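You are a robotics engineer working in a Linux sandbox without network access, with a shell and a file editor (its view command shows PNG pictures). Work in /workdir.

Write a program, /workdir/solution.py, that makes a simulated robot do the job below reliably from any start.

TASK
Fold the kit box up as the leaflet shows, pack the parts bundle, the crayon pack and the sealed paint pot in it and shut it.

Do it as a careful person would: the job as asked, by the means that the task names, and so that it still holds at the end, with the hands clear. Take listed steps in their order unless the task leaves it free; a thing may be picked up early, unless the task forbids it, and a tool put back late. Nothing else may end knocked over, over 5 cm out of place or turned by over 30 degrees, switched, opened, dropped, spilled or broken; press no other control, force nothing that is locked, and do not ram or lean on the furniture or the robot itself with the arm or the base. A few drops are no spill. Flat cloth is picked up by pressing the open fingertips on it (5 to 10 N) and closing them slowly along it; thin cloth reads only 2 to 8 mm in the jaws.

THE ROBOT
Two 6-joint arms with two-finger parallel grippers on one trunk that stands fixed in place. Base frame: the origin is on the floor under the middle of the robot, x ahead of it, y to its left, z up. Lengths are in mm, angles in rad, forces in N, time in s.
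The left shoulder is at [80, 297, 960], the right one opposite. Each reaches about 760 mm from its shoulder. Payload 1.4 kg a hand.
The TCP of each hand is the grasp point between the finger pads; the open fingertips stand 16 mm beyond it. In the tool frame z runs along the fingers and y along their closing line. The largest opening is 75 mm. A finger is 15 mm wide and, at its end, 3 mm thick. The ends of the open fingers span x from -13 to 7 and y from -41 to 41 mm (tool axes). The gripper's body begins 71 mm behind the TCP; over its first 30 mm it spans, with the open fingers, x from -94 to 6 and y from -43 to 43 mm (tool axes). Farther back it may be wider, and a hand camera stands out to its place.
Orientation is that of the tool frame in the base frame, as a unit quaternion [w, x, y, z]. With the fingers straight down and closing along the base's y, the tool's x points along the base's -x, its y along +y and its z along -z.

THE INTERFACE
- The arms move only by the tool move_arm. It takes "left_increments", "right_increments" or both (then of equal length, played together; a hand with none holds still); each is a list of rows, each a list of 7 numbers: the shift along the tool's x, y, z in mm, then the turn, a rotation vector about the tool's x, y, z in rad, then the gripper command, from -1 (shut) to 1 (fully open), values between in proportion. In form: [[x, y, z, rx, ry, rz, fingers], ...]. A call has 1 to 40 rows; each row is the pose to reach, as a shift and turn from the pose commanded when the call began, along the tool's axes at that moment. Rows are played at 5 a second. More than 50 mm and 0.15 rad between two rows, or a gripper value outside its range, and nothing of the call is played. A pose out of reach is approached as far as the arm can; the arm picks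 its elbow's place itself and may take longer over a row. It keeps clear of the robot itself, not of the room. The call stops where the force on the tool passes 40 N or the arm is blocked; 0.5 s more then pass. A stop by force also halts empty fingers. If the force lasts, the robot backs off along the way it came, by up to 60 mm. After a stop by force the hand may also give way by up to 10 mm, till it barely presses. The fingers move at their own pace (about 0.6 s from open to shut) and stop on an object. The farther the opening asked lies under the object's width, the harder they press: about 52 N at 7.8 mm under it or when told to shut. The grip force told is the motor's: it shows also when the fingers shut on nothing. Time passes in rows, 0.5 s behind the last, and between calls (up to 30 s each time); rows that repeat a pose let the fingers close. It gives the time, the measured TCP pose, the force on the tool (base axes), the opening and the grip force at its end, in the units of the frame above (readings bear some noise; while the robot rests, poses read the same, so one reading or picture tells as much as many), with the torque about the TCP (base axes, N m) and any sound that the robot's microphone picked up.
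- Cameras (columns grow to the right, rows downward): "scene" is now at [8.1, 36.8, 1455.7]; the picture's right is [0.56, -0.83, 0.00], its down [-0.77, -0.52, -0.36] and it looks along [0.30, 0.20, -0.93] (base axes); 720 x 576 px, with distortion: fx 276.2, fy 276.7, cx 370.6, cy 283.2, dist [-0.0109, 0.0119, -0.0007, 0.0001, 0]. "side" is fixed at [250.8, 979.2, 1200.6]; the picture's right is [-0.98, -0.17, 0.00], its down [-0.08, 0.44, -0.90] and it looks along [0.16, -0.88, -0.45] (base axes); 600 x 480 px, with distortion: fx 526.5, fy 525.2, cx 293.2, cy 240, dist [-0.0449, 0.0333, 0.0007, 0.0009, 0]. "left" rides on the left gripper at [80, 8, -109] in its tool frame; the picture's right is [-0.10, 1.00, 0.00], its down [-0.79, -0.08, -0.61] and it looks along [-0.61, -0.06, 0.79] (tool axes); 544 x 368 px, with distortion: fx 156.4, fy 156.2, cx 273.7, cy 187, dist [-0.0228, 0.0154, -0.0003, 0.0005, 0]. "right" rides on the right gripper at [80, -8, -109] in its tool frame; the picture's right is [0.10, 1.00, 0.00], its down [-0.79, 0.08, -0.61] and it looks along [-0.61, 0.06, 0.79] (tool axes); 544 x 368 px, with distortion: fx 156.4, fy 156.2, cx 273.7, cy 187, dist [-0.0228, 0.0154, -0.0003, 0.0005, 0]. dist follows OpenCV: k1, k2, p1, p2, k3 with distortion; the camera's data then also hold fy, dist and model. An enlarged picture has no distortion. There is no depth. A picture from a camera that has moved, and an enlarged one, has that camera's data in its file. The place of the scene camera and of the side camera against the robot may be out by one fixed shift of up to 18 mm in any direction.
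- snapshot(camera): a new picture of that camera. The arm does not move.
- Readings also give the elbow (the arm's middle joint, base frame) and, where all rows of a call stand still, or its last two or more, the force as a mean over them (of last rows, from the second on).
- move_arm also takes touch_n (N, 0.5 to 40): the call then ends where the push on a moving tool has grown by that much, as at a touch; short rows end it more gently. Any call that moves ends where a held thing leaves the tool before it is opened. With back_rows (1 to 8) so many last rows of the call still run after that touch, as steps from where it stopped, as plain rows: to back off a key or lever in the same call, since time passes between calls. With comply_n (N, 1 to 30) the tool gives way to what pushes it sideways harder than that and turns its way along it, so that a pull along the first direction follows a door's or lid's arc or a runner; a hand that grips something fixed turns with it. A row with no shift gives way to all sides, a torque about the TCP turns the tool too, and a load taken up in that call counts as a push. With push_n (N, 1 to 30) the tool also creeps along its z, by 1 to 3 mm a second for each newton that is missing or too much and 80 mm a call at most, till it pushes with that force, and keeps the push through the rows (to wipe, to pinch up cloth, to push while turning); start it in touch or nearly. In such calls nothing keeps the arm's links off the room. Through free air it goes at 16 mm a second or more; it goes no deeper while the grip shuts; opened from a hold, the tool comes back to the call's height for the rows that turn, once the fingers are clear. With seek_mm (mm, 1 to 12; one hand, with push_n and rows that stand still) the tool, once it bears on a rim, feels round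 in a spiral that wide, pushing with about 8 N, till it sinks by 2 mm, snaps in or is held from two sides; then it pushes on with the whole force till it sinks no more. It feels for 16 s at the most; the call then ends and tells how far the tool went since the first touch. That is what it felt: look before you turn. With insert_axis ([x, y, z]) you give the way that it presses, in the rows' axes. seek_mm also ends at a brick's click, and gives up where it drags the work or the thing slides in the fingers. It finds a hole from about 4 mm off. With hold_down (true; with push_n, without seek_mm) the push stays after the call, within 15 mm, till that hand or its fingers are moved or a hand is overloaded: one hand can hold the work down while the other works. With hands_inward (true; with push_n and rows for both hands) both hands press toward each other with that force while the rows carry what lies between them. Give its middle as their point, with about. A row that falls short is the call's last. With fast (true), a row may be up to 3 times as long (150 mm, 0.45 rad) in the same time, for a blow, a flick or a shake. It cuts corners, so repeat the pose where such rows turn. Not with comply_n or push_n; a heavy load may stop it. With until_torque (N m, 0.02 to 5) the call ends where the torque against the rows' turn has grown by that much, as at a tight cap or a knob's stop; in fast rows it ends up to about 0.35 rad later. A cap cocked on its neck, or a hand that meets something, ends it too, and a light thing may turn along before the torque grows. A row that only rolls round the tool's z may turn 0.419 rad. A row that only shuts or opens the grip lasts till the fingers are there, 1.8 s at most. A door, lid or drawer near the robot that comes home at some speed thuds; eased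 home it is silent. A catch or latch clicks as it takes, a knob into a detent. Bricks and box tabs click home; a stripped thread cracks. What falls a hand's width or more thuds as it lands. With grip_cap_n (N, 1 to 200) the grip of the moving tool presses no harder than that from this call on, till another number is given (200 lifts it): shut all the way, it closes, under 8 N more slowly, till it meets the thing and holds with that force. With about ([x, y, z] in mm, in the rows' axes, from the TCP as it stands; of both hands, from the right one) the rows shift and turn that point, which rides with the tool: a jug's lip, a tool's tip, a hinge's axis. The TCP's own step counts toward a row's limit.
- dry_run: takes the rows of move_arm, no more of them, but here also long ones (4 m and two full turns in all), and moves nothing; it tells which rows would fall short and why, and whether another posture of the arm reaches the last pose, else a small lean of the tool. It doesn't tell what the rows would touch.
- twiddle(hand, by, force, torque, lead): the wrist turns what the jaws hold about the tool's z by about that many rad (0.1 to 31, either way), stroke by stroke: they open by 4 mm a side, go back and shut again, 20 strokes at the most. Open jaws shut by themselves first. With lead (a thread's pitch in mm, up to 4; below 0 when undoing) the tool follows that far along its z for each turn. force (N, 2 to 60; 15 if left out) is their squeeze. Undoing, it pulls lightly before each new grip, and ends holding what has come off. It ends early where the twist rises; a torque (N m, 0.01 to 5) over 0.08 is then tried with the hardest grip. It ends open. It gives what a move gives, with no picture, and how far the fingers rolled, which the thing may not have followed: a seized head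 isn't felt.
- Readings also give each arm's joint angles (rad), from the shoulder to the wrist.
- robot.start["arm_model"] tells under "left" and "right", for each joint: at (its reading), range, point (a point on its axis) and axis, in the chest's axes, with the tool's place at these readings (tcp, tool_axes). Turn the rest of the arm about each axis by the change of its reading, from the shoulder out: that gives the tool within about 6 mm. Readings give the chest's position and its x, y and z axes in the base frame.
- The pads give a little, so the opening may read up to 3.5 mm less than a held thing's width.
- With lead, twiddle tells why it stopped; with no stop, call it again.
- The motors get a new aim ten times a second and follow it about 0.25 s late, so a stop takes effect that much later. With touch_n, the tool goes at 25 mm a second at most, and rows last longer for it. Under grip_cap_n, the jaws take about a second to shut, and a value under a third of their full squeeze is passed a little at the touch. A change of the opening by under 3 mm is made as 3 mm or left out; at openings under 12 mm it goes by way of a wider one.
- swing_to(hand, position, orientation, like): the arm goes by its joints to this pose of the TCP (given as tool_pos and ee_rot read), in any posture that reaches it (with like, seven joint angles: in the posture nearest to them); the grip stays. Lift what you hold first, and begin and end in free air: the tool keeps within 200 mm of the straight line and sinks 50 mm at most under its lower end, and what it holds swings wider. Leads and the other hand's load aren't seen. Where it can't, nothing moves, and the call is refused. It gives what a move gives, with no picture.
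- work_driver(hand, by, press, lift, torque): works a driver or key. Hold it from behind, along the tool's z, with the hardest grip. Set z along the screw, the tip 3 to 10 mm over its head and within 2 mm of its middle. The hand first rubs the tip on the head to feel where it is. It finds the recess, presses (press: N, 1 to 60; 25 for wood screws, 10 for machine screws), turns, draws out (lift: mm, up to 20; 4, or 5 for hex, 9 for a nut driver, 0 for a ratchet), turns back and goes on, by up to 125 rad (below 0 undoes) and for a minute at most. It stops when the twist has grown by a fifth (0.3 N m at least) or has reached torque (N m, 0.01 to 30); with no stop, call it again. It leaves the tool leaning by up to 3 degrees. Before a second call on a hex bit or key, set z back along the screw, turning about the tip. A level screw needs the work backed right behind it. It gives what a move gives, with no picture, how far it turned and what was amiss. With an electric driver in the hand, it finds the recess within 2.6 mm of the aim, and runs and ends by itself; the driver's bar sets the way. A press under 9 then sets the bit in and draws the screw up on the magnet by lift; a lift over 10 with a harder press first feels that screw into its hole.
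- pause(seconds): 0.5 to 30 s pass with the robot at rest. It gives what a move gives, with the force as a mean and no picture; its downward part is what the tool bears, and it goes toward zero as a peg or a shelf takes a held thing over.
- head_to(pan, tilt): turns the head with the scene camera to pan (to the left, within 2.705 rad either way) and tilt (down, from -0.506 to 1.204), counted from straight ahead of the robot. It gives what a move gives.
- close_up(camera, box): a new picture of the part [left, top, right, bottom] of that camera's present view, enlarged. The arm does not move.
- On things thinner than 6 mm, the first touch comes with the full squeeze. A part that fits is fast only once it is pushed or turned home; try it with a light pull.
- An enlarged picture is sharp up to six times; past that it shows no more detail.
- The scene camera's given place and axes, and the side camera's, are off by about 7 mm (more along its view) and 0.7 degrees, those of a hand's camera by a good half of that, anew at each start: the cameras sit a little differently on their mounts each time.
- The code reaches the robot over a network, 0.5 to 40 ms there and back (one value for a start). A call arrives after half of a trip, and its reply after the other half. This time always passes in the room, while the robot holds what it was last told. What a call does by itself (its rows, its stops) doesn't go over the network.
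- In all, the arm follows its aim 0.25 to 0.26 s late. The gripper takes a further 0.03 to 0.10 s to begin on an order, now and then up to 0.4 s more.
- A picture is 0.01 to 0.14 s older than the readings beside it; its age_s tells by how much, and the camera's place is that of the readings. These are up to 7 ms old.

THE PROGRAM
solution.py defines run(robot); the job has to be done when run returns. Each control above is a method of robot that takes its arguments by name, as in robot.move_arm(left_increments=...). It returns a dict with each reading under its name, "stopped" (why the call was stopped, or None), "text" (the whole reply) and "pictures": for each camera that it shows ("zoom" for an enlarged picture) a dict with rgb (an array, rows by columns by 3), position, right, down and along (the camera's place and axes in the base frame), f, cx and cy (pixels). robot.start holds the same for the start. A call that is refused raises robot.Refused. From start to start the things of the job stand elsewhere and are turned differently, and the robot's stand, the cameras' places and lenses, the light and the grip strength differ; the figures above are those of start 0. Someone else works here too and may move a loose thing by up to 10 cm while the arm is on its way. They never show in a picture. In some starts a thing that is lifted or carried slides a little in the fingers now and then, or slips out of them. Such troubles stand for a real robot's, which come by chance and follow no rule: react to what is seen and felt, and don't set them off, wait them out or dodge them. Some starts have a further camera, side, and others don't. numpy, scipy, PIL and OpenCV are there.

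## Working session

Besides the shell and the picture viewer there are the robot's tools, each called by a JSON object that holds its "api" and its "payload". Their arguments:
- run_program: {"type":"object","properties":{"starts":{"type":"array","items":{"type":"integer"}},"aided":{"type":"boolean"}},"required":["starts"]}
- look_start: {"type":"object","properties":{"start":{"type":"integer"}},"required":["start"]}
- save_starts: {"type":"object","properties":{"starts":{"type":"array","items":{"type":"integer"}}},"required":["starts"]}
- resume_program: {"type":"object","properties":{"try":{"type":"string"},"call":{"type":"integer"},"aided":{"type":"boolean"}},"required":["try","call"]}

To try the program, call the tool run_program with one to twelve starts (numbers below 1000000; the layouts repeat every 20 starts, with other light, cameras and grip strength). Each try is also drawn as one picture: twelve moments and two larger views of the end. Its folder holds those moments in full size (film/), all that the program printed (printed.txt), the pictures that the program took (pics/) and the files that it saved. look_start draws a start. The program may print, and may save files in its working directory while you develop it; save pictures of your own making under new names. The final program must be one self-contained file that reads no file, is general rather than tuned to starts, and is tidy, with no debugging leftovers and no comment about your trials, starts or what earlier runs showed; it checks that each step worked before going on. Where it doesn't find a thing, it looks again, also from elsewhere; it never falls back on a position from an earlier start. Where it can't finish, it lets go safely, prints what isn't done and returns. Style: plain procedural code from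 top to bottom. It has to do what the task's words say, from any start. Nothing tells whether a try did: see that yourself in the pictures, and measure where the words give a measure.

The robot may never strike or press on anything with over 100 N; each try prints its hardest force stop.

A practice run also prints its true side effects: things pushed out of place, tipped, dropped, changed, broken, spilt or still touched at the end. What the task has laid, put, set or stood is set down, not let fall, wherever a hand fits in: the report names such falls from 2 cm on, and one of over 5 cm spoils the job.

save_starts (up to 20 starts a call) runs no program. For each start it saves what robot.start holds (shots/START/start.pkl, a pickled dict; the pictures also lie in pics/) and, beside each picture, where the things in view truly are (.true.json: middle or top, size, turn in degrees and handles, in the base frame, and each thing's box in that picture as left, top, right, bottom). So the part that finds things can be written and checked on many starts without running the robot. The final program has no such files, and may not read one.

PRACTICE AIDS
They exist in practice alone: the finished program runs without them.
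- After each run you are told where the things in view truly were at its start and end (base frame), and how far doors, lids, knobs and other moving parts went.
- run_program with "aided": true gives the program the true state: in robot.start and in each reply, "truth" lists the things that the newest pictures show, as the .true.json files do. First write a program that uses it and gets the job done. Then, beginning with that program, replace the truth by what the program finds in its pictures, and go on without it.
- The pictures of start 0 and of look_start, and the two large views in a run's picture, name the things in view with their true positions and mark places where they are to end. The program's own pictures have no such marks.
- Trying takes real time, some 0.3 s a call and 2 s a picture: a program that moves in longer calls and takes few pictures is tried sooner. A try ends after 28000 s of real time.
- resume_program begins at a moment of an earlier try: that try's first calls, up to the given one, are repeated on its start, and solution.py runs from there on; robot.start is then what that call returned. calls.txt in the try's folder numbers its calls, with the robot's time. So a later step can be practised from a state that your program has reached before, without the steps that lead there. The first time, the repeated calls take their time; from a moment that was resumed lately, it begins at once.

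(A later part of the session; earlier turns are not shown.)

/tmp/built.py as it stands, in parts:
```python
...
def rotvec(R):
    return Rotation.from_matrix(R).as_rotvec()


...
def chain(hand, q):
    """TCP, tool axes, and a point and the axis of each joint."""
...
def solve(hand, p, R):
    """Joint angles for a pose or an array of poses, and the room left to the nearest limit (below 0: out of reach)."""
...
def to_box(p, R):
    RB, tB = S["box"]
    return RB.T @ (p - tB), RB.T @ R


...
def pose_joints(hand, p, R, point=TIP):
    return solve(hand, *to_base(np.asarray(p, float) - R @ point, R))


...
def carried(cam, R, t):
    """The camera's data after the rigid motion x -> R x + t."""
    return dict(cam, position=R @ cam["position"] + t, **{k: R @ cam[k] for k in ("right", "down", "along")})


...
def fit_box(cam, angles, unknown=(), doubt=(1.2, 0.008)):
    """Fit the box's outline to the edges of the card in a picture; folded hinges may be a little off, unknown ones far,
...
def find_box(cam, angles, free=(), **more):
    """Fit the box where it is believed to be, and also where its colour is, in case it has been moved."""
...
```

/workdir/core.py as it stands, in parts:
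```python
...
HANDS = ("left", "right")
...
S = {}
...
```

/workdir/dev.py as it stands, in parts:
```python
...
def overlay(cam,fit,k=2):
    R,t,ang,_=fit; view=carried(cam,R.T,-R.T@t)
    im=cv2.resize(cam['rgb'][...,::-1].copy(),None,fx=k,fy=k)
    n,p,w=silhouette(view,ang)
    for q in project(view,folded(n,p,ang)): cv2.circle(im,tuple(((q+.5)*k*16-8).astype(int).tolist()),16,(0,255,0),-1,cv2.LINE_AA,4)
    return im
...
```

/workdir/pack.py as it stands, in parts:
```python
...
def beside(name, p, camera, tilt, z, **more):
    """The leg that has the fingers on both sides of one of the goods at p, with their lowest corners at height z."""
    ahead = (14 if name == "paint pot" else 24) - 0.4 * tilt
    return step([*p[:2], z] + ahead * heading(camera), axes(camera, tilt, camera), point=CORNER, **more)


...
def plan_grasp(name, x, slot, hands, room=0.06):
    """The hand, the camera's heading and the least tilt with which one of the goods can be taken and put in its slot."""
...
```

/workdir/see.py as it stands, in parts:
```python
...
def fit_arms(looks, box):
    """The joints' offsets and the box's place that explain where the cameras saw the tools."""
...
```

```bash
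cd /workdir; grep -n "^CARD\|^SIDE\|CARD, \|SIDE =" see.py | head -3; for d in runs/175_start*; do echo "== $d $(grep -E '^  cal l' $d/printed.txt | tail -1 | cut -c1-40) $(grep 'KEEP cal' $d/printed.txt | cut -c25-)"; awk '/^pin l/{p=$0} /^squeezed/{s=$0} /^crease (24|8) /{print substr(p,7,38) " | " substr(s,12,18) substr(s,index(s,"F ["),24) " | " $2 " " substr($0,index($0," w"),14)} /^  look.*[RL]S=/{ if (n++<0) print}  /KEEP sides/{exit}' $d/printed.txt | head -7; done
```

```text
6:CARD, SIDE = 2.7, 37.2
== runs/175_start122   cal l 98 [-2.5 -1.6 -0.9] 2.0 [  80.9   box 422,123 72
[90.7 -1.8  2.7] lean [3. 1.] F [-2.   | [89.1 -1.6  2.3] lF [-0.  0. 22.] w39.9  | 24  w36.3 RS=29
[-90.6  -0.2   3.2] lean [-2.  0.] F [ | [-90.2  -0.4   3.2F [-2. -3. 22.] w39.3  b | 24  w34.2 LS=29
== runs/175_start123   cal l 76 [-1.3 -2.6 -0.1] 1.5 [  84.    box 323,158 63
[90.1  0.9  1. ] lean [3. 0.] F [-0. - | [90.2  0.4  1.1] lF [ 3. -2. 20.] w39.8  b | 24  w33.8 RS=29
[90.8 -1.4  0.8] lean [3. 0.] F [ 1. - | [90.7 -1.7  1.1] lF [ 1. -0. 21.] w37.9  b | 24  w33.8 RS=36
[-90.6  -1.4   1.9] lean [-2.  0.] F [ | [-91.2  -1.1   1.9F [-1. -1. 20.] w39.4  b | 24  w32.6 LS=29 b
== runs/175_start124   cal l 69 [ 2.5  1.6 -2.2] 5.2 [  81.2   box 431,137 54
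[89.8 -2.5  1.9] lean [3. 0.] F [-2.   | [90.7 -1.8  1.9] lF [ 2. -3. 20.] w40.2  | 24  w29.1 
[90.7  1.1  1.6] lean [ 3. -0.] F [-1. | [89.3 -0.2  2.1] lF [ 2. -2. 21.] w39.6  | 24  w29.1  box 43
[84.9  2.1  0.4] lean [ 3. -1.] F [-2. | [84.6  2.9 -0. ] lF [ 2. -3. 29.] w43.8  | 8  w30.6 
[89.4  1.4  1.6] lean [ 3. -0.] F [ 1. | [87.8  0.4  1.9] lF [-0.  1. 21.] w42.0  | 24  w28.5 
[90.2 -0.8  1.5] lean [3. 0.] F [-1.   | [89.2 -1.7  2. ] lF [ 1.  1. 22.] w40.2  b | 24  w29.7 
[87.9  0.3 -0. ] lean [3. 0.] F [ 1. - | [85.7 -0.7 -0.2] lF [ 2. -2. 29.] w45.0  | 8  w30.6 
[89.5  0.4  2.4] lean [3. 0.] F [ 1. - | [89.3  0.2  1.9] lF [ 1.  2. 21.] w42.0  | 24  w29.1 
== runs/175_start125   cal l 102 [ 1.1 -1.6  0.8] 1.9 [  85.4  box 300,151 25
[89.8 -1.3  0.2] lean [3. 0.] F [ 0. - | [89.5 -2.6  0.2] lF [ 3. -2. 20.] w39.2  b | 24  w34.3 RS=28
[-91.7  -2.    1.4] lean [-3.  0.] F [ | [-90.3  -1.8   1.6F [-0. -1. 19.] w39.2  | 24  w34.6 LS=29
== runs/175_start126   cal l 91 [ 0.3 -1.7  1.1] 1.3 [  76.3   box 407,193 52
[89.9 -1.  -1.3] lean [3. 0.] F [-1.   | [88.9 -2.4 -0.9] lF [ 2. -1. 21.] w39.7  | 24  w33.2 RS=27 b
[-91.8   0.4   0.1] lean [-2. -0.] F [ | [-91.6   0.5  -0.1F [-1.  0. 19.] w38.1  b | 24  w33.1 LS=27 b
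== runs/175_start127   cal l 94 [ 0.6 -2.7  1.1] 1.3 [  86.6   box 380,55 29
[89.4 -1.8 -1.9] lean [3. 0.] F [-1.   | [90.1 -3.1 -1.3] lF [ 1.  1. 21.] w38.1  b | 24  w33.9 RS=27
[-89.5  -0.3   0.8] lean [-3.  0.] F [ | [-89.4  -0.1   1.1F [-0. -1. 20.] w39.7  b | 24  w32.6 LS=27 b
[-89.2  -2.4   0.9] lean [-3.  1.] F [ | [-90.4  -2.4   0.6F [-1. -2. 20.] w36.2  b | 24  w32.3 LS=48
== runs/175_start128   cal l 105 [ 1.1 -2.   2.3] 0.9 [  89.4  box 393,165 44
[89.3 -0.  -2.6] lean [3. 0.] F [-4.   | [88.5 -2.2 -2.4] lF [ 1. -1. 20.] w38.9  b | 24  w33.2 RS=27
[-91.3   0.    0.4] lean [-3.  0.] F [ | [-91.7   0.3   0.5F [ 0.  1. 19.] w38.1  b | 24  w34.3 LS=28
== runs/175_start129   cal l 99 [ 1.4 -2.7 -0.7] 1.9 [  78.6   box 341,171 47
[91.2 -0.8  1.8] lean [3. 0.] F [-0.   | [89.9 -2.1  2. ] lF [ 1.  1. 21.] w37.9  b | 24  w32.5 RS=28
[-89.9  -0.9   1.4] lean [-3.  0.] F [ | [-89.7  -1.3   1.9F [-1. -2. 21.] w39.3  b | 24  w35.8 LS=29
[-90.3  -0.4   1.9] lean [-3.  0.] F [ | [-90.2  -0.3   1.9F [-1. -3. 21.] w36.8  b | 24  w32.1 LS=49
== runs/175_start130   cal l 94 [ 2.5 -1.6  0.2] 1.6 [  78.1   box 404,273 20
[88.7 -0.4  0.3] lean [3. 0.] F [-3.   | [89.2 -2.9  0.7] lF [ 2. -1. 21.] w40.5  | 24  w33.7 RS=27 b
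[88.7 -2.1  0.5] lean [3. 0.] F [-1.   | [89.8 -3.6  0.9] lF [-2.  2. 18.] w38.3  b | 24  w33.5 RS=34
[-91.1  -0.4   2. ] lean [-2.  1.] F [ | [-90.9  -1.    2.3F [-1.  1. 20.] w39.0  b | 24  w35.0 LS=29
[-91.1  -0.1   2. ] lean [-2.  0.] F [ | [-90.7   0.1   1.8F [-2.  1. 19.] w37.7  b | 24  w32.6 LS=48
== runs/175_start132   cal l 108 [ 2.4 -1.2 -0.8] 1.3 [  80.6  box 363,231 13
[87.5 -0.9  1.6] lean [3. 0.] F [ 3. - | [88.7 -1.5  1.3] lF [ 3. -0. 21.] w39.8  b | 24  w35.1 RS=28
[-90.8  -0.6   2.2] lean [-3.  0.] F [ | [-90.8  -0.4   2.1F [-1.  0. 23.] w38.5  b | 24  w35.4 LS=28
== runs/175_start134   cal l 95 [ 0.2 -2.  -0.7] 1.8 [  80.    box 377,249 68
[90.3 -0.2  0.9] lean [3. 0.] F [-0.   | [90.  -1.9  1.7] lF [ 2. -3. 20.] w40.8  b | 24  w35.7 RS=28
[90.3 -0.8  0.9] lean [3. 0.] F [-2.   | [90.1 -1.9  1. ] lF [ 2.  1. 21.] w40.0  b | 24  w33.5 RS=34 b
[-89.9  -2.6   0.1] lean [-2.  1.] F [ | [-91.4  -2.8   0.5F [-1.  3. 19.] w37.7  b | 24  w34.0 LS=28 b
== runs/175_start135   cal l 102 [ 0.3 -0.7 -1.2] 1.3 [  77.3  box 390,110 18
[89.1 -1.   1.8] lean [3. 0.] F [-1.   | [89.4 -2.9  2.3] lF [ 3. -2. 21.] w38.2  b | 24  w33.1 RS=26
[88.  -0.9  2.2] lean [ 3. -0.] F [-3. | [88.5 -0.9  1.7] lF [ 4. -2. 22.] w38.9  b | 24  w33.5 RS=26
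[84.5 -0.3  0. ] lean [3. 0.] F [-3.   | [85.3 -1.3  0.4] lF [ 1.  1. 28.] w40.7  b | 8  w40.3 RS=19
[90.3 -0.8  2.3] lean [3. 0.] F [ 5. - | [90.7 -2.7  2.3] lF [ 3. -1. 21.] w34.6  b | 24  w33.8 RS=36 b
[-89.5  -3.5   2.5] lean [-3.  1.] F [ | [-89.7  -2.9   2.7F [-2. -5. 22.] w38.2  | 24  w33.8 LS=29 b
[-91.   -0.7   3. ] lean [-3.  0.] F [ | [-92.   -0.4   2.7F [-0. -0. 19.] w34.2  | 24  w32.8 LS=48
```

```bash
cd /workdir; grep -n -B3 -A12 "row 16" runs/175_start125/printed.txt | cut -c1-200 | head -60
```

```text
185-KEEP good355 call 355 t 712.7 LS=90 RS=89 LFE=90 RFE=89 FW=89 WT=83 IW=95 LBE=93 RBE=95 BW=23 LID=25 LW=93 RW=93 FL=61 box 403,119 23
186-  plan parts bundle [ -32.9 -186.6   84. ] [30 31] ('right', np.float64(264.0), 28)
187-  good359 parts bundle [ -34. -186.   84.] 0.82 true [ -35. -184.   15.] 85
188:FAIL pack () row 16 steps farther than a row can; nothing moved
189-KEEP fail call 360 t 723.8 LS=90 RS=89 LFE=90 RFE=89 FW=89 WT=83 IW=95 LBE=93 RBE=95 BW=23 LID=25 LW=93 RW=93 FL=61 box 403,119 23
190-  again [ 0.1 -3.5  1.8] 106 -0.24532182255972476
191-  place [401. 127.  24.] 0.30 -> [401. 127.  24.] [30. 47. 35. 86.]
192-  scene box [-0.1 -0.1  1.9] 105 0.005026411294869531
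193-  good371 parts bundle [ -32. -184.   84.] 0.77 true [ -35. -184.   15.] 85
194-  good371 crayon pack [  48. -191.   87.] 0.87 true [  45. -191.   15.] 85
195-  good371 paint pot [ 127. -197.    0.] 0.87 true [ 124. -198.   19.] 85
196-KEEP good371 call 371 t 737.1 LS=90 RS=89 LFE=90 RFE=89 FW=89 WT=83 IW=95 LBE=93 RBE=95 BW=23 LID=25 LW=93 RW=93 FL=61 box 403,119 23
197-  plan parts bundle [ -32.3 -183.8   84. ] [30 31] ('right', np.float64(264.0), 28)
198-  good375 parts bundle [ -33. -184.   84.] 0.81 true [ -35. -184.   15.] 85
199:FAIL pack () row 16 steps farther than a row can; nothing moved
200-KEEP fail call 376 t 748.0 LS=90 RS=89 LFE=90 RFE=89 FW=89 WT=83 IW=95 LBE=93 RBE=95 BW=23 LID=25 LW=93 RW=93 FL=61 box 403,119 23
201:Not done: packing the goods, shutting the box (row 16 steps farther than a row can; nothing moved).
202-
203-
204-
205-
206-
207-
208-
209-
210-
211-
212-
213-
```

```bash
cd /workdir; ls runs/175_start124/pics | head -40 | tr '\n' ' '; sed -n 1,45p runs/175_start124/calls.txt | cut -c1-110 | grep -n "snap\|close" ; sed -n '/^def hand_picture/,/^def in_box_frame/p' see.py; grep -h "^  cal" runs/175_start12[2-9]/printed.txt | cut -c1-45 | paste - - - - - - - | sed 's/  */ /g; s/cal //g' | cut -c1-230
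```

```text
000_left.json 000_left.png 000_right.json 000_right.png 000_scene.json 000_scene.png 000_side.json 000_side.png 009_scene.json 009_scene.png 014_zoom.json 014_zoom.png 015_right.json 015_right.png 021_right.json 021_right.png 027_right.json 027_right.png 036_zoom.json 036_zoom.png 037_left.json 037_left.png 038_left.json 038_left.png 040_left.json 040_left.png 043_left.json 043_left.png 049_scene.json 049_scene.png 054_left.json 054_left.png 075_scene.json 075_scene.png 080_left.json 080_left.png 099_scene.json 099_scene.png 104_left.json 104_left.png 8:8 12.2 s snapshot
12:12 21.1 s close_up
13:13 21.2 s snapshot
18:18 26.6 s snapshot
23:23 33.7 s snapshot
30:30 51.5 s close_up
31:31 51.5 s snapshot
32:32 52.0 s snapshot
34:34 55.1 s snapshot
36:36 58.0 s snapshot
41:41 67.9 s snapshot
45:45 77.4 s snapshot
def hand_picture(hand, box=None):
    """A picture of the hand's camera, with the camera's data in the tool's frame."""
    robot = S["robot"]
    cam = robot.close_up(camera=hand, box=box)["pictures"]["zoom"] if box else robot.snapshot(camera=hand)["pictures"][hand]
    p, R = chain(hand, read_joints(hand))[:2]
    cam = carried(cam, R.T, -R.T @ p)
    return dict(cam, position=S["eye"].get(hand, cam["position"]))


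def in_box_frame(hand, cam):
 r 102 [-6.8 6.9 3.6] 0.1 [ 91.3 -3	 r 111 [1.6 0.7 1.7] 0.8 [ 91.3 -3. 	 r 93 [-0.3 -2. 0.2] 1.3 [ 91.3 -3.	 l 87 [ 9.1 2.9 -1.2] 1.3 [ 80.9 7.	 l 88 [ 0.1 -0. 0.1] 1.4 [ 80.9 7.	 l 110 [-0.8 0.8 -0.4] 1.4 [ 80.9 7	 l 98 [-2.5 -1
 r 81 [-16. -25.7 -0.8] 0.0 None	 r 93 [-2.7 3.9 -4.2] 0.2 [ 78.8 -9.	 r 76 [2. 1.9 3.2] 1.1 [ 78.8 -9.5 -	 l 71 [-9.4 3.6 -0.5] 1.1 [ 84. 10.	 l 100 [-1.7 1.5 2.7] 1.1 [ 84. 10	 l 64 [-0.5 0.9 -0.8] 1.5 [ 84. 10.	 l 76 [-1.3 -2.6
 r -4 [37. 4. 4.2] 0.0 [ 79.5 -8.	 r 13 [ 1. -0.8 4.5] 0.0 [ 79.5 -8.	 r 112 [-29.6 10.4 16.2] 0.2 [ 79.5 	 l 55 [-1.5 4.9 -1.8] 0.1 [ 81.2 7.	 l 59 [-0.2 -0.3 -0. ] 0.2 [ 81.2 7.	 l 70 [ 6.3 -0.7 3.8] 5.8 [ 81.2 7.	 l 69 [ 2.5 1.
 r 74 [-3.6 -6.6 -0.9] 0.2 [ 81.2 -7.	 r 75 [ 0.3 -3.3 0.5] 1.5 [ 81.2 -7.	 r 85 [-1.2 0.4 0.8] 1.6 [ 81.2 -7.	 l 103 [-14.8 -6. -1.6] 1.8 [ 85.4 	 l 102 [-2.7 -0.7 1.2] 1.8 [ 85.4 10	 l 80 [ 0.6 0.7 -1.1] 1.9 [ 85.4 10.	 l 102 [ 
 r 133 [-10.5 -3.4 -0.6] 0.2 [ 79.4 	 r 119 [ 1.1 -0.8 1.7] 0.8 [ 79.4 -13	 r 140 [-1.1 1.4 0.6] 1.2 [ 79.4 -13	 l 85 [-10.7 -2.9 -2.4] 1.2 [ 76.3 	 l 121 [-1.6 1.7 0.3] 1.1 [ 76.3 8	 l 96 [ 1.2 -0.2 0.4] 1.0 [ 76.3 8.	 l 91 [ 0.3
 r 134 [15. 0.7 2.6] 0.1 [ 82.3 -7	 r 152 [ 0.3 -0.2 0.9] 0.6 [ 82.3 -7	 r 116 [0.3 0.2 1.2] 1.2 [ 82.3 -7.1 	 l 85 [ 0.8 -14. -0.4] 1.2 [ 86.6 	 l 138 [-0.1 -1. 1.8] 1.2 [ 86.6 9	 l 94 [-0.1 0.1 -0.6] 1.2 [ 86.6 9.	 l 94 [ 0.6 -2
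 r 120 [ 5.7 -4.3 6.2] 0.1 [ 81.6 -10	 r 136 [ 0.6 -1.3 -0.2] 0.6 [ 81.6 -10	 r 126 [0. 1.2 1.4] 0.8 [ 81.6 -10.1 	 l 99 [ -3.6 -15. -0.1] 0.9 [ 89.4 	 l 142 [-0.5 0.4 1.2] 0.9 [ 89.4 2	 l 102 [ 1.1 1.6 -0.3] 1.2 [ 89.4 2	 l 105 [
 r 109 [-2.4 9.2 3.7] 0.2 [ 79.8 -7	 r 123 [0.5 1.6 0.3] 0.4 [ 79.8 -7.9 	 r 108 [-0.8 2.4 1.3] 1.4 [ 79.8 -7	 l 84 [ 1.3 15.9 -0.9] 1.5 [ 78.6 12.	 l 117 [-0.7 1. 2.3] 1.5 [ 78.6 12	 l 91 [ 0. -0.5 1. ] 1.5 [ 78.6 12.	 l 99 [ 1.4
```

```bash
cd /workdir; cat > t31.py <<'EOF'
import json,sys,glob,time
from dev import *
from PIL import Image
def load(f):
    j=json.load(open(f[:-3]+'json')); c={k:np.array(v) if isinstance(v,list) else v for k,v in j.items()}
    c['rgb']=np.array(Image.open(f).convert('RGB')); return c
run='runs/175_start124/pics/'
c=load(run+'015_right.png'); print({k:v for k,v in c.items() if k!='rgb'})
S['box']=(rot(np.radians(54)*Z),np.array([431,137,740.]))
RB,tB=S['box']; ims=[]
for n in ('015_right','021_right','027_right','037_left','038_left','040_left','043_left'):
    c=carried(load(run+n+'.png'),RB.T,-RB.T@tB)
    t0=time.time(); fit=find_box(c,{},doubt=(7.5,0.05)); R,t,_,count=fit; print(n,count,t,np.degrees(rotvec(R)),'%.1fs'%(time.time()-t0))
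    ims.append(overlay(c,fit,1))
    for k in range(3):
        R1,t1,_,count=fit_box(carried(c,R.T,-R.T@t),{},doubt=(7.5,0.05)); R,t=R@R1,t+R@t1; print('    ',count,t,np.degrees(rotvec(R)))
cv2.imwrite('pics/cal124.png',np.vstack([np.hstack(ims[0:3]),np.hstack(ims[3:6])]))
EOF
python3 t31.py
```

```text
{'position': array([347.9,  20.2, 844.2]), 'right': array([-0.8,  0.6, -0.1]), 'down': array([0.1, 0.3, 1. ]), 'along': array([ 0.6,  0.8, -0.3]), 'f': 156.4, 'cx': 273.7, 'cy': 187.0, 'fy': 156.2, 'dist': array([-0.,  0., -0.,  0.,  0.]), 'model': 'radial', 'age_s': 0.041}
015_right -15 [28.4  9.   1.6] [-1.1 -1.4  4.5] 0.4s
     -7 [42.5  7.8  3.8] [-1.9 -2.9  0.7]
     16 [48.5  1.  11. ] [ 1.7 -2.1 -1.5]
     34 [46.9  1.3 15.7] [ 3.5 -0.7 -3.7]
021_right 13 [ 7.  15.1  2.7] [-0.8  0.1 -0.8] 0.4s
     109 [ 6.3 15.2 19.6] [ 3.  -4.3 -0.7]
     109 [ 6.3 15.1 19.6] [ 3.  -4.3 -0.7]
     109 [ 6.3 15.1 19.6] [ 3.  -4.3 -0.7]
027_right 2 [6.9 8.9 2.7] [-1.1 -0.9 -0.7] 0.4s
     112 [ 5.8 12.5 20.3] [ 3.  -3.5 -0.4]
     122 [ 5.9 16.6 19.2] [ 3.1 -4.  -0.5]
     134 [ 6.1 19.9 18.3] [ 3.1 -4.5 -0.5]
037_left 56 [-7.  -1.6 -5.6] [ 0.4 -0.7  1.4] 0.3s
     58 [-7.4 -1.7 -5.6] [ 0.5 -0.9  1.4]
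     57 [-7.5 -1.7 -5.6] [ 0.5 -1.   1.4]
     57 [-7.5 -1.7 -5.6] [ 0.5 -1.   1.4]
038_left 58 [-6.9 -1.7 -5.6] [ 0.5 -0.6  1.4] 0.3s
     59 [-7.5 -1.6 -5.6] [ 0.5 -0.9  1.4]
     59 [-7.5 -1.7 -5.6] [ 0.5 -1.   1.4]
     59 [-7.5 -1.7 -5.6] [ 0.5 -1.   1.4]
040_left 70 [-4.  -2.3 -1.4] [0.6 2.5 1.2] 0.3s
     70 [-4.  -2.3 -1.4] [0.5 2.5 1.2]
     70 [-4.  -2.3 -1.4] [0.5 2.5 1.2]
     70 [-4.  -2.3 -1.4] [0.5 2.5 1.2]
043_left 68 [-3.9 -3.5 -5.6] [0.2 2.3 0.2] 0.2s
     68 [-3.5 -3.8 -5.6] [0.2 2.5 0.2]
     68 [-3.4 -3.8 -5.6] [0.2 2.6 0.2]
     68 [-3.4 -3.8 -5.6] [0.2 2.5 0.2]
```

View /workdir/pics/cal124.png

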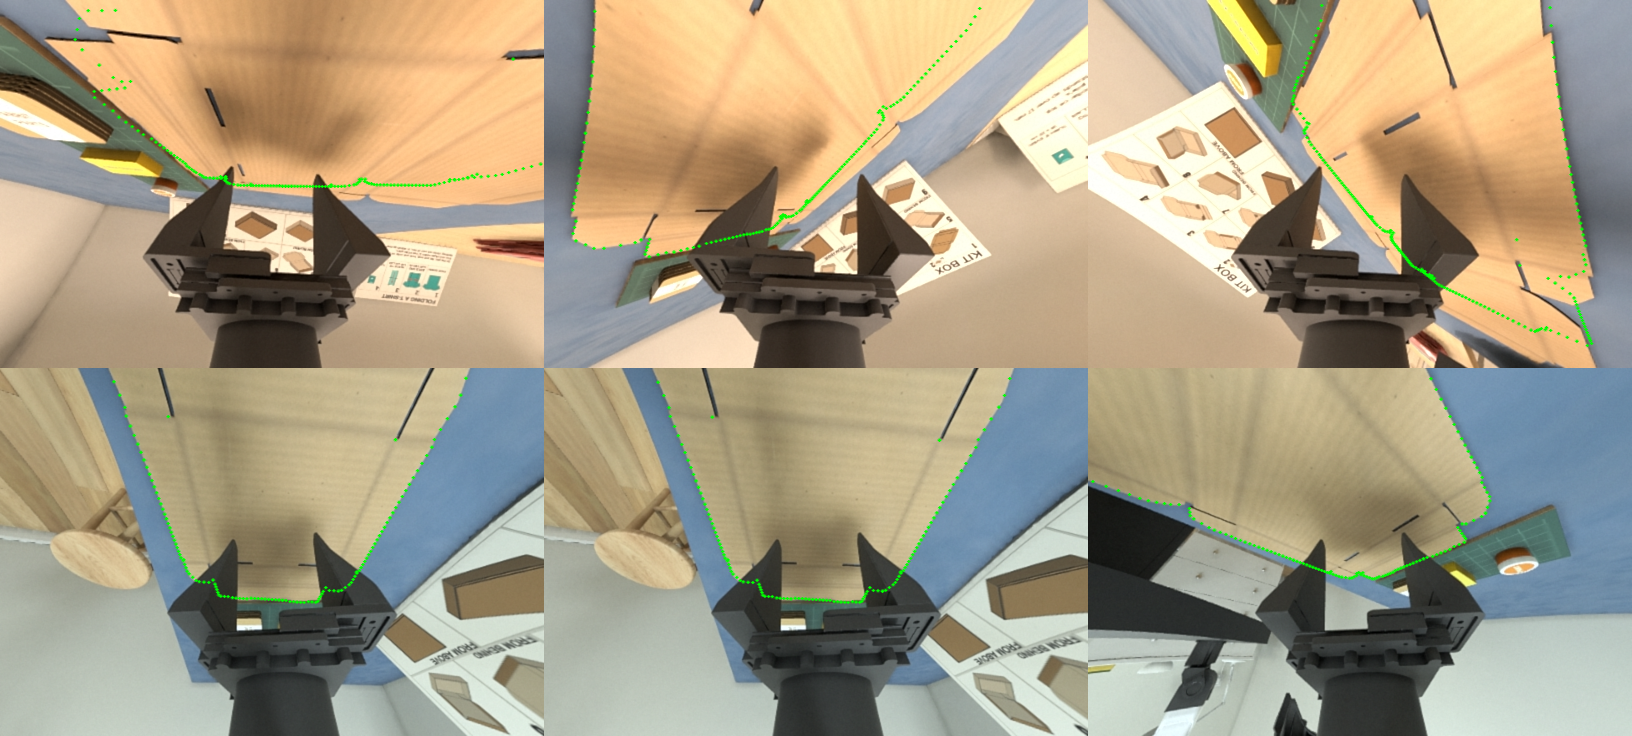

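```bash
cd /workdir; for d in runs/*_start4 runs/*_start24 runs/*_start104; do [ -f $d/printed.txt ] && grep -q "^squeezed" $d/printed.txt && { echo "== $d $(grep -E '^  cal' $d/printed.txt | awk '{printf "%s%s ", $2,$3}') $(grep -E '^  cal l' $d/printed.txt | tail -1 | cut -c1-40)";  awk '/^squeezed/{s=$0} /^crease (24|8) /{print substr(s,12,18) substr(s,index(s,"F ["),24) " | " $2 " " substr($0,index($0," w"),14)} /KEEP sides/{exit}' $d/printed.txt | head -3; }; done; grep -H -E "^  cal l" runs/1[4-7]*/printed.txt | awk '{for(i=1;i<=NF;i++) if ($i ~ /\]$/) {m=$(i+1); break}; if (m+0>2.6) print $1, $4, m}' | tail -20; sed -n 355,362p runs/175_start125/calls.txt | cut -c1-200
```

```text
== runs/102_start24 r-4 r98 r108 l53 l55 l77 l78    cal l 78 [-1.1 -6.1 -0.7] 6.1 [ 71.7  
[88.6 -1.7  2.4] lF [ 3. -3. 21.] w39.5  | 24  w29.0 RS=4 bo
[88.9  2.4  2.1] lF [-0.  0. 21.] w38.8  | 24  w33.6 RS=30
[-90.5  -1.2   2.7F [ 0. -2. 21.] w38.8  b | 24  w32.5 LS=29
== runs/124_start24  
== runs/128_start24  
== runs/129_start24  
== runs/138_start24  
== runs/139_start24  
== runs/141_start24  
== runs/144_start24  
== runs/147_start24  
== runs/150_start104 r75 r108 r136 l62 l62 l80 l72    cal l 72 [-0.8 -1.2 -1.3] 6.8 [  79.8 
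[89.8 -1.6  1.1] lF [ 0.  2. 21.] w39.5  | 24  w34.6 RS=28
[93.4 -1.4  1.4] lF [ 1. -1. 21.] w34.6 RS | 24  w28.9 RS=6
[85.6  0.6 -0.3] lF [ 2. -2. 29.] w42.2  | 8  w41.4 RS=20
runs/150_start104/printed.txt: 62 6.8
runs/150_start104/printed.txt: 62 6.8
runs/150_start104/printed.txt: 80 6.8
runs/150_start104/printed.txt: 72 6.8
runs/175_start124/printed.txt: 70 5.8
runs/175_start124/printed.txt: 69 5.2
355 713.2 s close_up
356 717.4 s swing_to
357 722.9 s move_arm
358 723.8 s move_arm
359 723.9 s snapshot
360 725.1 s swing_to
361 725.8 s swing_to
362 726.8 s move_arm
```

```bash
cd /workdir; cat > t32.py <<'EOF'
from pack import *
st=pickle.load(open('runs/175_start125/k371.pkl','rb')); S.update(st)
x=np.array([-32.3,-183.8,84.]); slot=np.array([30,31])
print(plan_grasp('parts bundle',x,slot,HANDS[::-1]))
x2=np.array([-33.,-184,84]); print(plan_grasp('parts bundle',x2,slot,['right'],0.01))
for cam,t in ((264,28),(84,16),(84,19),(264,16),(264,25)):
    for z in (60,54,0):
        l=beside('parts bundle',x,cam,t,z); q,r=pose_joints('right',l['p'],l['R'],l['point']); print(cam,t,z,q.round(2),round(r,2))
EOF
python3 t32.py
```

```text
('right', np.float64(264.0), 28)
('right', np.float64(84.0), 28)
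264 28 60 [ 0.5  0.8  1.4  0.9  1.1 -1.4] 0.59
264 28 54 [ 0.5  0.8  1.4  0.9  1.1 -1.4] 0.6
264 28 0 [ 0.5  0.9  1.5  0.7  1.1 -1.4] 0.67
84 16 60 [0.6 0.9 1.2 1.2 1.8 1.9] 0.15
84 16 54 [0.6 0.9 1.2 1.1 1.8 1.9] 0.15
84 16 0 [0.6 1.  1.3 1.  1.8 1.9] 0.15
84 19 60 [0.6 0.9 1.1 1.2 1.9 1.9] 0.13
84 19 54 [0.6 0.9 1.1 1.2 1.9 1.9] 0.13
84 19 0 [0.6 1.  1.2 1.  1.9 1.9] 0.13
264 16 60 [ 0.5  0.8  1.3  0.9  1.3 -1.4] 0.54
264 16 54 [ 0.5  0.8  1.4  0.9  1.3 -1.4] 0.56
264 16 0 [ 0.5  0.9  1.4  0.8  1.3 -1.4] 0.71
264 25 60 [ 0.5  0.8  1.4  0.9  1.1 -1.4] 0.58
264 25 54 [ 0.5  0.8  1.4  0.9  1.1 -1.4] 0.59
264 25 0 [ 0.5  0.9  1.4  0.7  1.1 -1.4] 0.69
```

```bash
cd /workdir; cat > t33.py <<'EOF'
import json,sys,glob,time,re as _re
from dev import *
import see
from PIL import Image
from multiprocessing import Pool
def load(f):
    j=json.load(open(f[:-3]+'json')); c={k:np.array(v) if isinstance(v,list) else v for k,v in j.items()}
    c['rgb']=np.array(Image.open(f).convert('RGB')); return c
def one(run):
    out=[]; txt=open(run+'/printed.txt').read().split('\n'); cal=[l for l in txt if l.startswith('  cal')][:7]
    k=sorted(glob.glob(run+'/k*.pkl'),key=lambda f:int(_re.findall(r'k(\d+)',f.split('/')[-1])[0]) if _re.findall(r'k(\d+)',f.split('/')[-1]) else 0)[0]
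    st=pickle.load(open(k,'rb')); eye=st['eye']; box=st['box']
    fs=[f for f in sorted(glob.glob(run+'/pics/*.png')) if ('left' in f or 'right' in f) and '000_' not in f][:7]
    S.update(offset={h:np.zeros(6) for h in HANDS},goal={h:np.zeros(6) for h in HANDS},box=box); looks=[]
    mount={}
    for h in HANDS:
        c=load(run+f'/pics/000_{h}.png'); s=1 if h=='left' else -1
        mount[h]=c
    res=[]
    for f in fs:
        h='left' if 'left' in f else 'right'; c=load(f); s=1 if h=='left' else -1
        M=MOUNT[h]; R=np.column_stack([c['right'],c['down'],c['along']])@M[1].T; p=c['position']-R@M[0]
        off=S['offset'][h]; S['offset'][h]=np.zeros(6); q=solve(h,p,R)[0]; S['offset'][h]=off
        ct=dict(carried(c,R.T,-R.T@p),position=eye[h])
        tcp,tool=to_box(*chain(h,q+off)[:2]); cam=carried(ct,tool,tcp)
        fits=[find_box(cam,{},doubt=(7.5,0.05))]
        for dz in (-14,0,14):
            Rr,t=np.eye(3),dz*Z
            for _ in range(2):
                R1,t1,_,count=fit_box(carried(cam,Rr.T,-Rr.T@t),{},doubt=(7.5,0.05)); Rr,t=Rr@R1,t+Rr@t1
            fits.append((Rr,t,None,count))
        Rr,t,_,count=max(fits,key=lambda f:f[3])
        if count>=50:
            looks.append((h,q,Rr.T@(tcp-t),Rr.T@tool)); miss=fit_arms(looks,box)
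        else: miss=-1
        out.append(f"{h[0]}{[f[3] for f in fits]} {miss:.1f}")
    rs=[]
    for h,q,p,R in looks:
        p1,R1=to_box(*chain(h,q+S['offset'][h])[:2]); rs.append(np.r_[p1-p,np.degrees(rotvec(R1@R.T))])
    pickle.dump((looks,box),open('/tmp/looks_'+run.split('/')[-1]+'.pkl','wb'))
    return run+'\n '+' '.join(out)+'\n  off l '+str(np.degrees(S['offset']['left']))+' was '+str(np.degrees(st['offset']['left']))+('\n'+str(np.array(rs)) if '4' in run[-1] else '')
st=pickle.load(open('shots/0/start.pkl','rb')); MOUNT={}
S['offset']={h:np.zeros(6) for h in HANDS}
for h in HANDS:
    p,R=chain(h,np.delete(st[h+'_joint angles'],2))[:2]; c=st['pictures'][h]
    MOUNT[h]=(R.T@(c['position']-p),R.T@np.column_stack([c['right'],c['down'],c['along']]))
for r in Pool(4).map(one,['runs/175_start124','runs/150_start104','runs/102_start24','runs/175_start123','runs/175_start125','runs/175_start134']): print(r)
EOF
time python3 t33.py; nproc; grep "^  cal" runs/150_start104/printed.txt runs/102_start24/printed.txt -h | cut -c1-80
```

```text
2
  cal r 75 [-0.7  7.2 13.5] 0.4 [  79.6  -12.8 -110.9]
  cal r 108 [ 2.   8.1 -0.4] 3.1 [  79.6  -12.8 -110.9]
  cal r 136 [ 0.7 10.5  2.1] 6.6 [  79.6  -12.8 -110.9]
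  cal l 62 [ 4.4 -2.9 -0.8] 6.8 [  79.8    8.  -102.4]
  cal l 62 [2.3 0.1 0.4] 6.8 [  79.8    8.  -102.4]
  cal l 80 [ 0.2 -0.1  1.5] 6.8 [  79.8    8.  -102.4]
  cal l 72 [-0.8 -1.2 -1.3] 6.8 [  79.8    8.  -102.4]
  cal r -4 [7.8 3.9 0.5] 0.0 [  75.5  -11.1 -113.9]
  cal r 98 [-9.  16.8 16.8] 0.4 [  75.5  -11.1 -113.9]
  cal r 108 [1.1 1.3 3.7] 1.9 [  75.5  -11.1 -113.9]
  cal l 53 [ 7.9 -2.7 -1.8] 1.9 [ 71.7   4.5 -97.6]
  cal l 55 [ 3.7 -5.   0.7] 4.4 [ 71.7   4.5 -97.6]
  cal l 77 [-0.5  5.2  1.4] 6.8 [ 71.7   4.5 -97.6]
  cal l 78 [-1.1 -6.1 -0.7] 6.1 [ 71.7   4.5 -97.6]multiprocessing.pool.RemoteTraceback: 
"""
Traceback (most recent call last):
  File "/workdir/t33.py", line 11, in one
    k=sorted(glob.glob(run+'/k*.pkl'),key=lambda f:int(_re.findall(r'k(\d+)',f.split('/')[-1])[0]) if _re.findall(r'k(\d+)',f.split('/')[-1]) else 0)[0]
      ~~~~~~~~~~~~~~~~~~~~~~~~~~~~~~~~~~~~~~~~~~~~~~~~~~~~~~~~~~~~~~~~~~~~~~~~~~~~~~~~~~~~~~~~~~~~~~~~~~~~~~~~~~~~~~~~~~~~~~~~~~~~~~~~~~~~~~~~~~~~~~~^^^
IndexError: list index out of range
"""

The above exception was the direct cause of the following exception:

Traceback (most recent call last):
  File "/workdir/t33.py", line 47, in <module>
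    for r in Pool(4).map(one,['runs/175_start124','runs/150_start104','runs/102_start24','runs/175_start123','runs/175_start125','runs/175_start134']): print(r)
             ~~~~~~~~~~~^^^^^^^^^^^^^^^^^^^^^^^^^^^^^^^^^^^^^^^^^^^^^^^^^^^^^^^^^^^^^^^^^^^^^^^^^^^^^^^^^^^^^^^^^^^^^^^^^^^^^^^^^^^^^^^^^^^^^^^^^^^^^^
IndexError: list index out of range

real	0m20.763s
user	0m40.117s
sys	0m0.239s
```

```bash
cd /workdir; sed -i "s#\['runs/175_start124','runs/150_start104','runs/102_start24','runs/175_start123','runs/175_start125','runs/175_start134'\]#['runs/175_start124','runs/150_start104','runs/175_start123','runs/175_start134']#; s/Pool(4)/Pool(2)/" t33.py; OMP_NUM_THREADS=1 OPENBLAS_NUM_THREADS=1 python3 t33.py
```

```text
multiprocessing.pool.RemoteTraceback: 
"""
Traceback (most recent call last):
  File "/workdir/t33.py", line 11, in one
    k=sorted(glob.glob(run+'/k*.pkl'),key=lambda f:int(_re.findall(r'k(\d+)',f.split('/')[-1])[0]) if _re.findall(r'k(\d+)',f.split('/')[-1]) else 0)[0]
      ~~~~~~~~~~~~~~~~~~~~~~~~~~~~~~~~~~~~~~~~~~~~~~~~~~~~~~~~~~~~~~~~~~~~~~~~~~~~~~~~~~~~~~~~~~~~~~~~~~~~~~~~~~~~~~~~~~~~~~~~~~~~~~~~~~~~~~~~~~~~~~~^^^
IndexError: list index out of range
"""

The above exception was the direct cause of the following exception:

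Traceback (most recent call last):
  File "/workdir/t33.py", line 47, in <module>
    for r in Pool(2).map(one,['runs/175_start124','runs/150_start104','runs/175_start123','runs/175_start134']): print(r)
             ~~~~~~~~~~~^^^^^^^^^^^^^^^^^^^^^^^^^^^^^^^^^^^^^^^^^^^^^^^^^^^^^^^^^^^^^^^^^^^^^^^^^^^^^^^^^^^^^^^
IndexError: list index out of range
```

```bash
cd /workdir; ls runs/150_start104/*.pkl | grep -v look | head -5; python3 - <<'EOF'
s=open('t33.py').read()
a=s.index("    k=sorted("); b=s.index("    fs=[")
s=s[:a]+"""    k=run+'/cal.pkl' if glob.glob(run+'/cal.pkl') else sorted(glob.glob(run+'/k[0-9]*.pkl'),key=lambda f:int(_re.findall(r'k(\\d+)',f.split('/')[-1])[0]))[0]
    st=pickle.load(open(k,'rb')); eye=st['eye']; box=st['box']
"""+s[b:]
open('t33.py','w').write(s)
EOF
OMP_NUM_THREADS=1 OPENBLAS_NUM_THREADS=1 python3 t33.py 2>&1 | tail -40
```

```text
runs/150_start104/cal.pkl
runs/150_start104/ears.pkl
runs/150_start104/fail233.pkl
runs/150_start104/fail273.pkl
runs/150_start104/fail318.pkl
runs/175_start124
 r[2, -15, 97, 96] 0.3 r[110, 109, 109, 109] 1.4 r[133, 133, 133, 122] 1.4 l[57, 57, 57, 58] 1.3 l[59, 59, 59, 59] 1.3 l[69, 70, 70, 71] 6.6 l[69, 68, 68, 68] 5.9
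  off l [ 0.3 -0.5  1.1 -0.9 -0.2 -4.3] was [ 0.2 -0.7  1.3 -0.9 -0.1 -4.4]
[[ 0.9  0.8 -0.3  0.1  0.1  0.2]
 [-0.6 -2.  -1.   0.4  0.1 -0.1]
 [-0.8  0.9  1.6  0.  -0.3  0.1]
 [-2.8 -0.3 -0.2  0.1 -0.9  0.1]
 [-2.9 -0.3 -0.2  0.1 -0.9  0.1]
 [ 7.4  0.3  1.3 -1.1  1.7  0.2]
 [ 2.   0.7 -1.   0.4  0.6 -0.7]]
runs/150_start104
 r[-8, -19, -3, 73] 0.2 r[108, 109, 109, 108] 6.3 r[137, 136, 136, 136] 5.8 l[70, 63, 67, 63] 5.7 l[63, 63, 63, 57] 5.7 l[79, 78, 79, 79] 5.8 l[87, 72, 72, 72] 5.8
  off l [ 0.9 -1.2  3.4 -2.4  1.3 -1.3] was [ 1.4 -0.4  1.  -0.9  1.6 -1.6]
[[-1.1  4.8  5.1 -0.7  2.3 -1.4]
 [-0.1 -4.3 -1.9  0.3 -0.8  0.3]
 [-0.  -0.1 -0.6 -0.1 -0.6  0.6]
 [-1.   0.7 -0.1 -0.  -0.7 -0. ]
 [ 0.1  1.1 -0.  -0.  -0.3 -0. ]
 [ 1.8  0.2  0.8  0.1  0.8  0.1]
 [-0.8 -1.8 -0.9 -0.2  0.2 -0.4]]
runs/175_start123
 r[83, 83, 83, 83] 0.2 r[93, 93, 93, 93] 1.1 r[77, 76, 78, 78] 2.4 l[73, 70, 76, 70] 2.5 l[99, 100, 100, 100] 3.2 l[64, 63, 63, 63] 3.6 l[76, 76, 76, 78] 3.8
  off l [-1.  -0.7  1.  -2.8  0.5  2. ] was [-1.1 -0.6  1.  -2.9  0.6  2.4]
runs/175_start134
 r[80, -39, 44, 127] 0.1 r[120, 123, 122, 122] 1.5 r[124, 124, 124, 124] 2.1 l[90, 90, 90, 90] 2.1 l[116, 116, 116, 116] 2.1 l[99, 99, 99, 99] 2.1 l[96, 94, 95, 95] 2.2
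  off l [ 1.3 -0.6  1.5 -0.1  3.4 -1.6] was [ 1.5 -0.7  1.4 -0.   3.4 -1.6]
[[ 0.1  1.1 -1.5 -0.   0.1  0. ]
 [-0.3 -2.5  0.3  0.3  0.1 -0. ]
 [ 0.1  0.8  1.1 -0.3 -0.2  0. ]
 [ 0.2  0.1 -0.7 -0.1 -0.1 -0. ]
 [-1.3 -0.7  0.2  0.2  0.2  0.1]
 [ 1.   0.9  0.7  0.3 -0.2  0.1]
 [ 0.2 -0.4 -0.4 -0.2  0.1 -0.3]]
```

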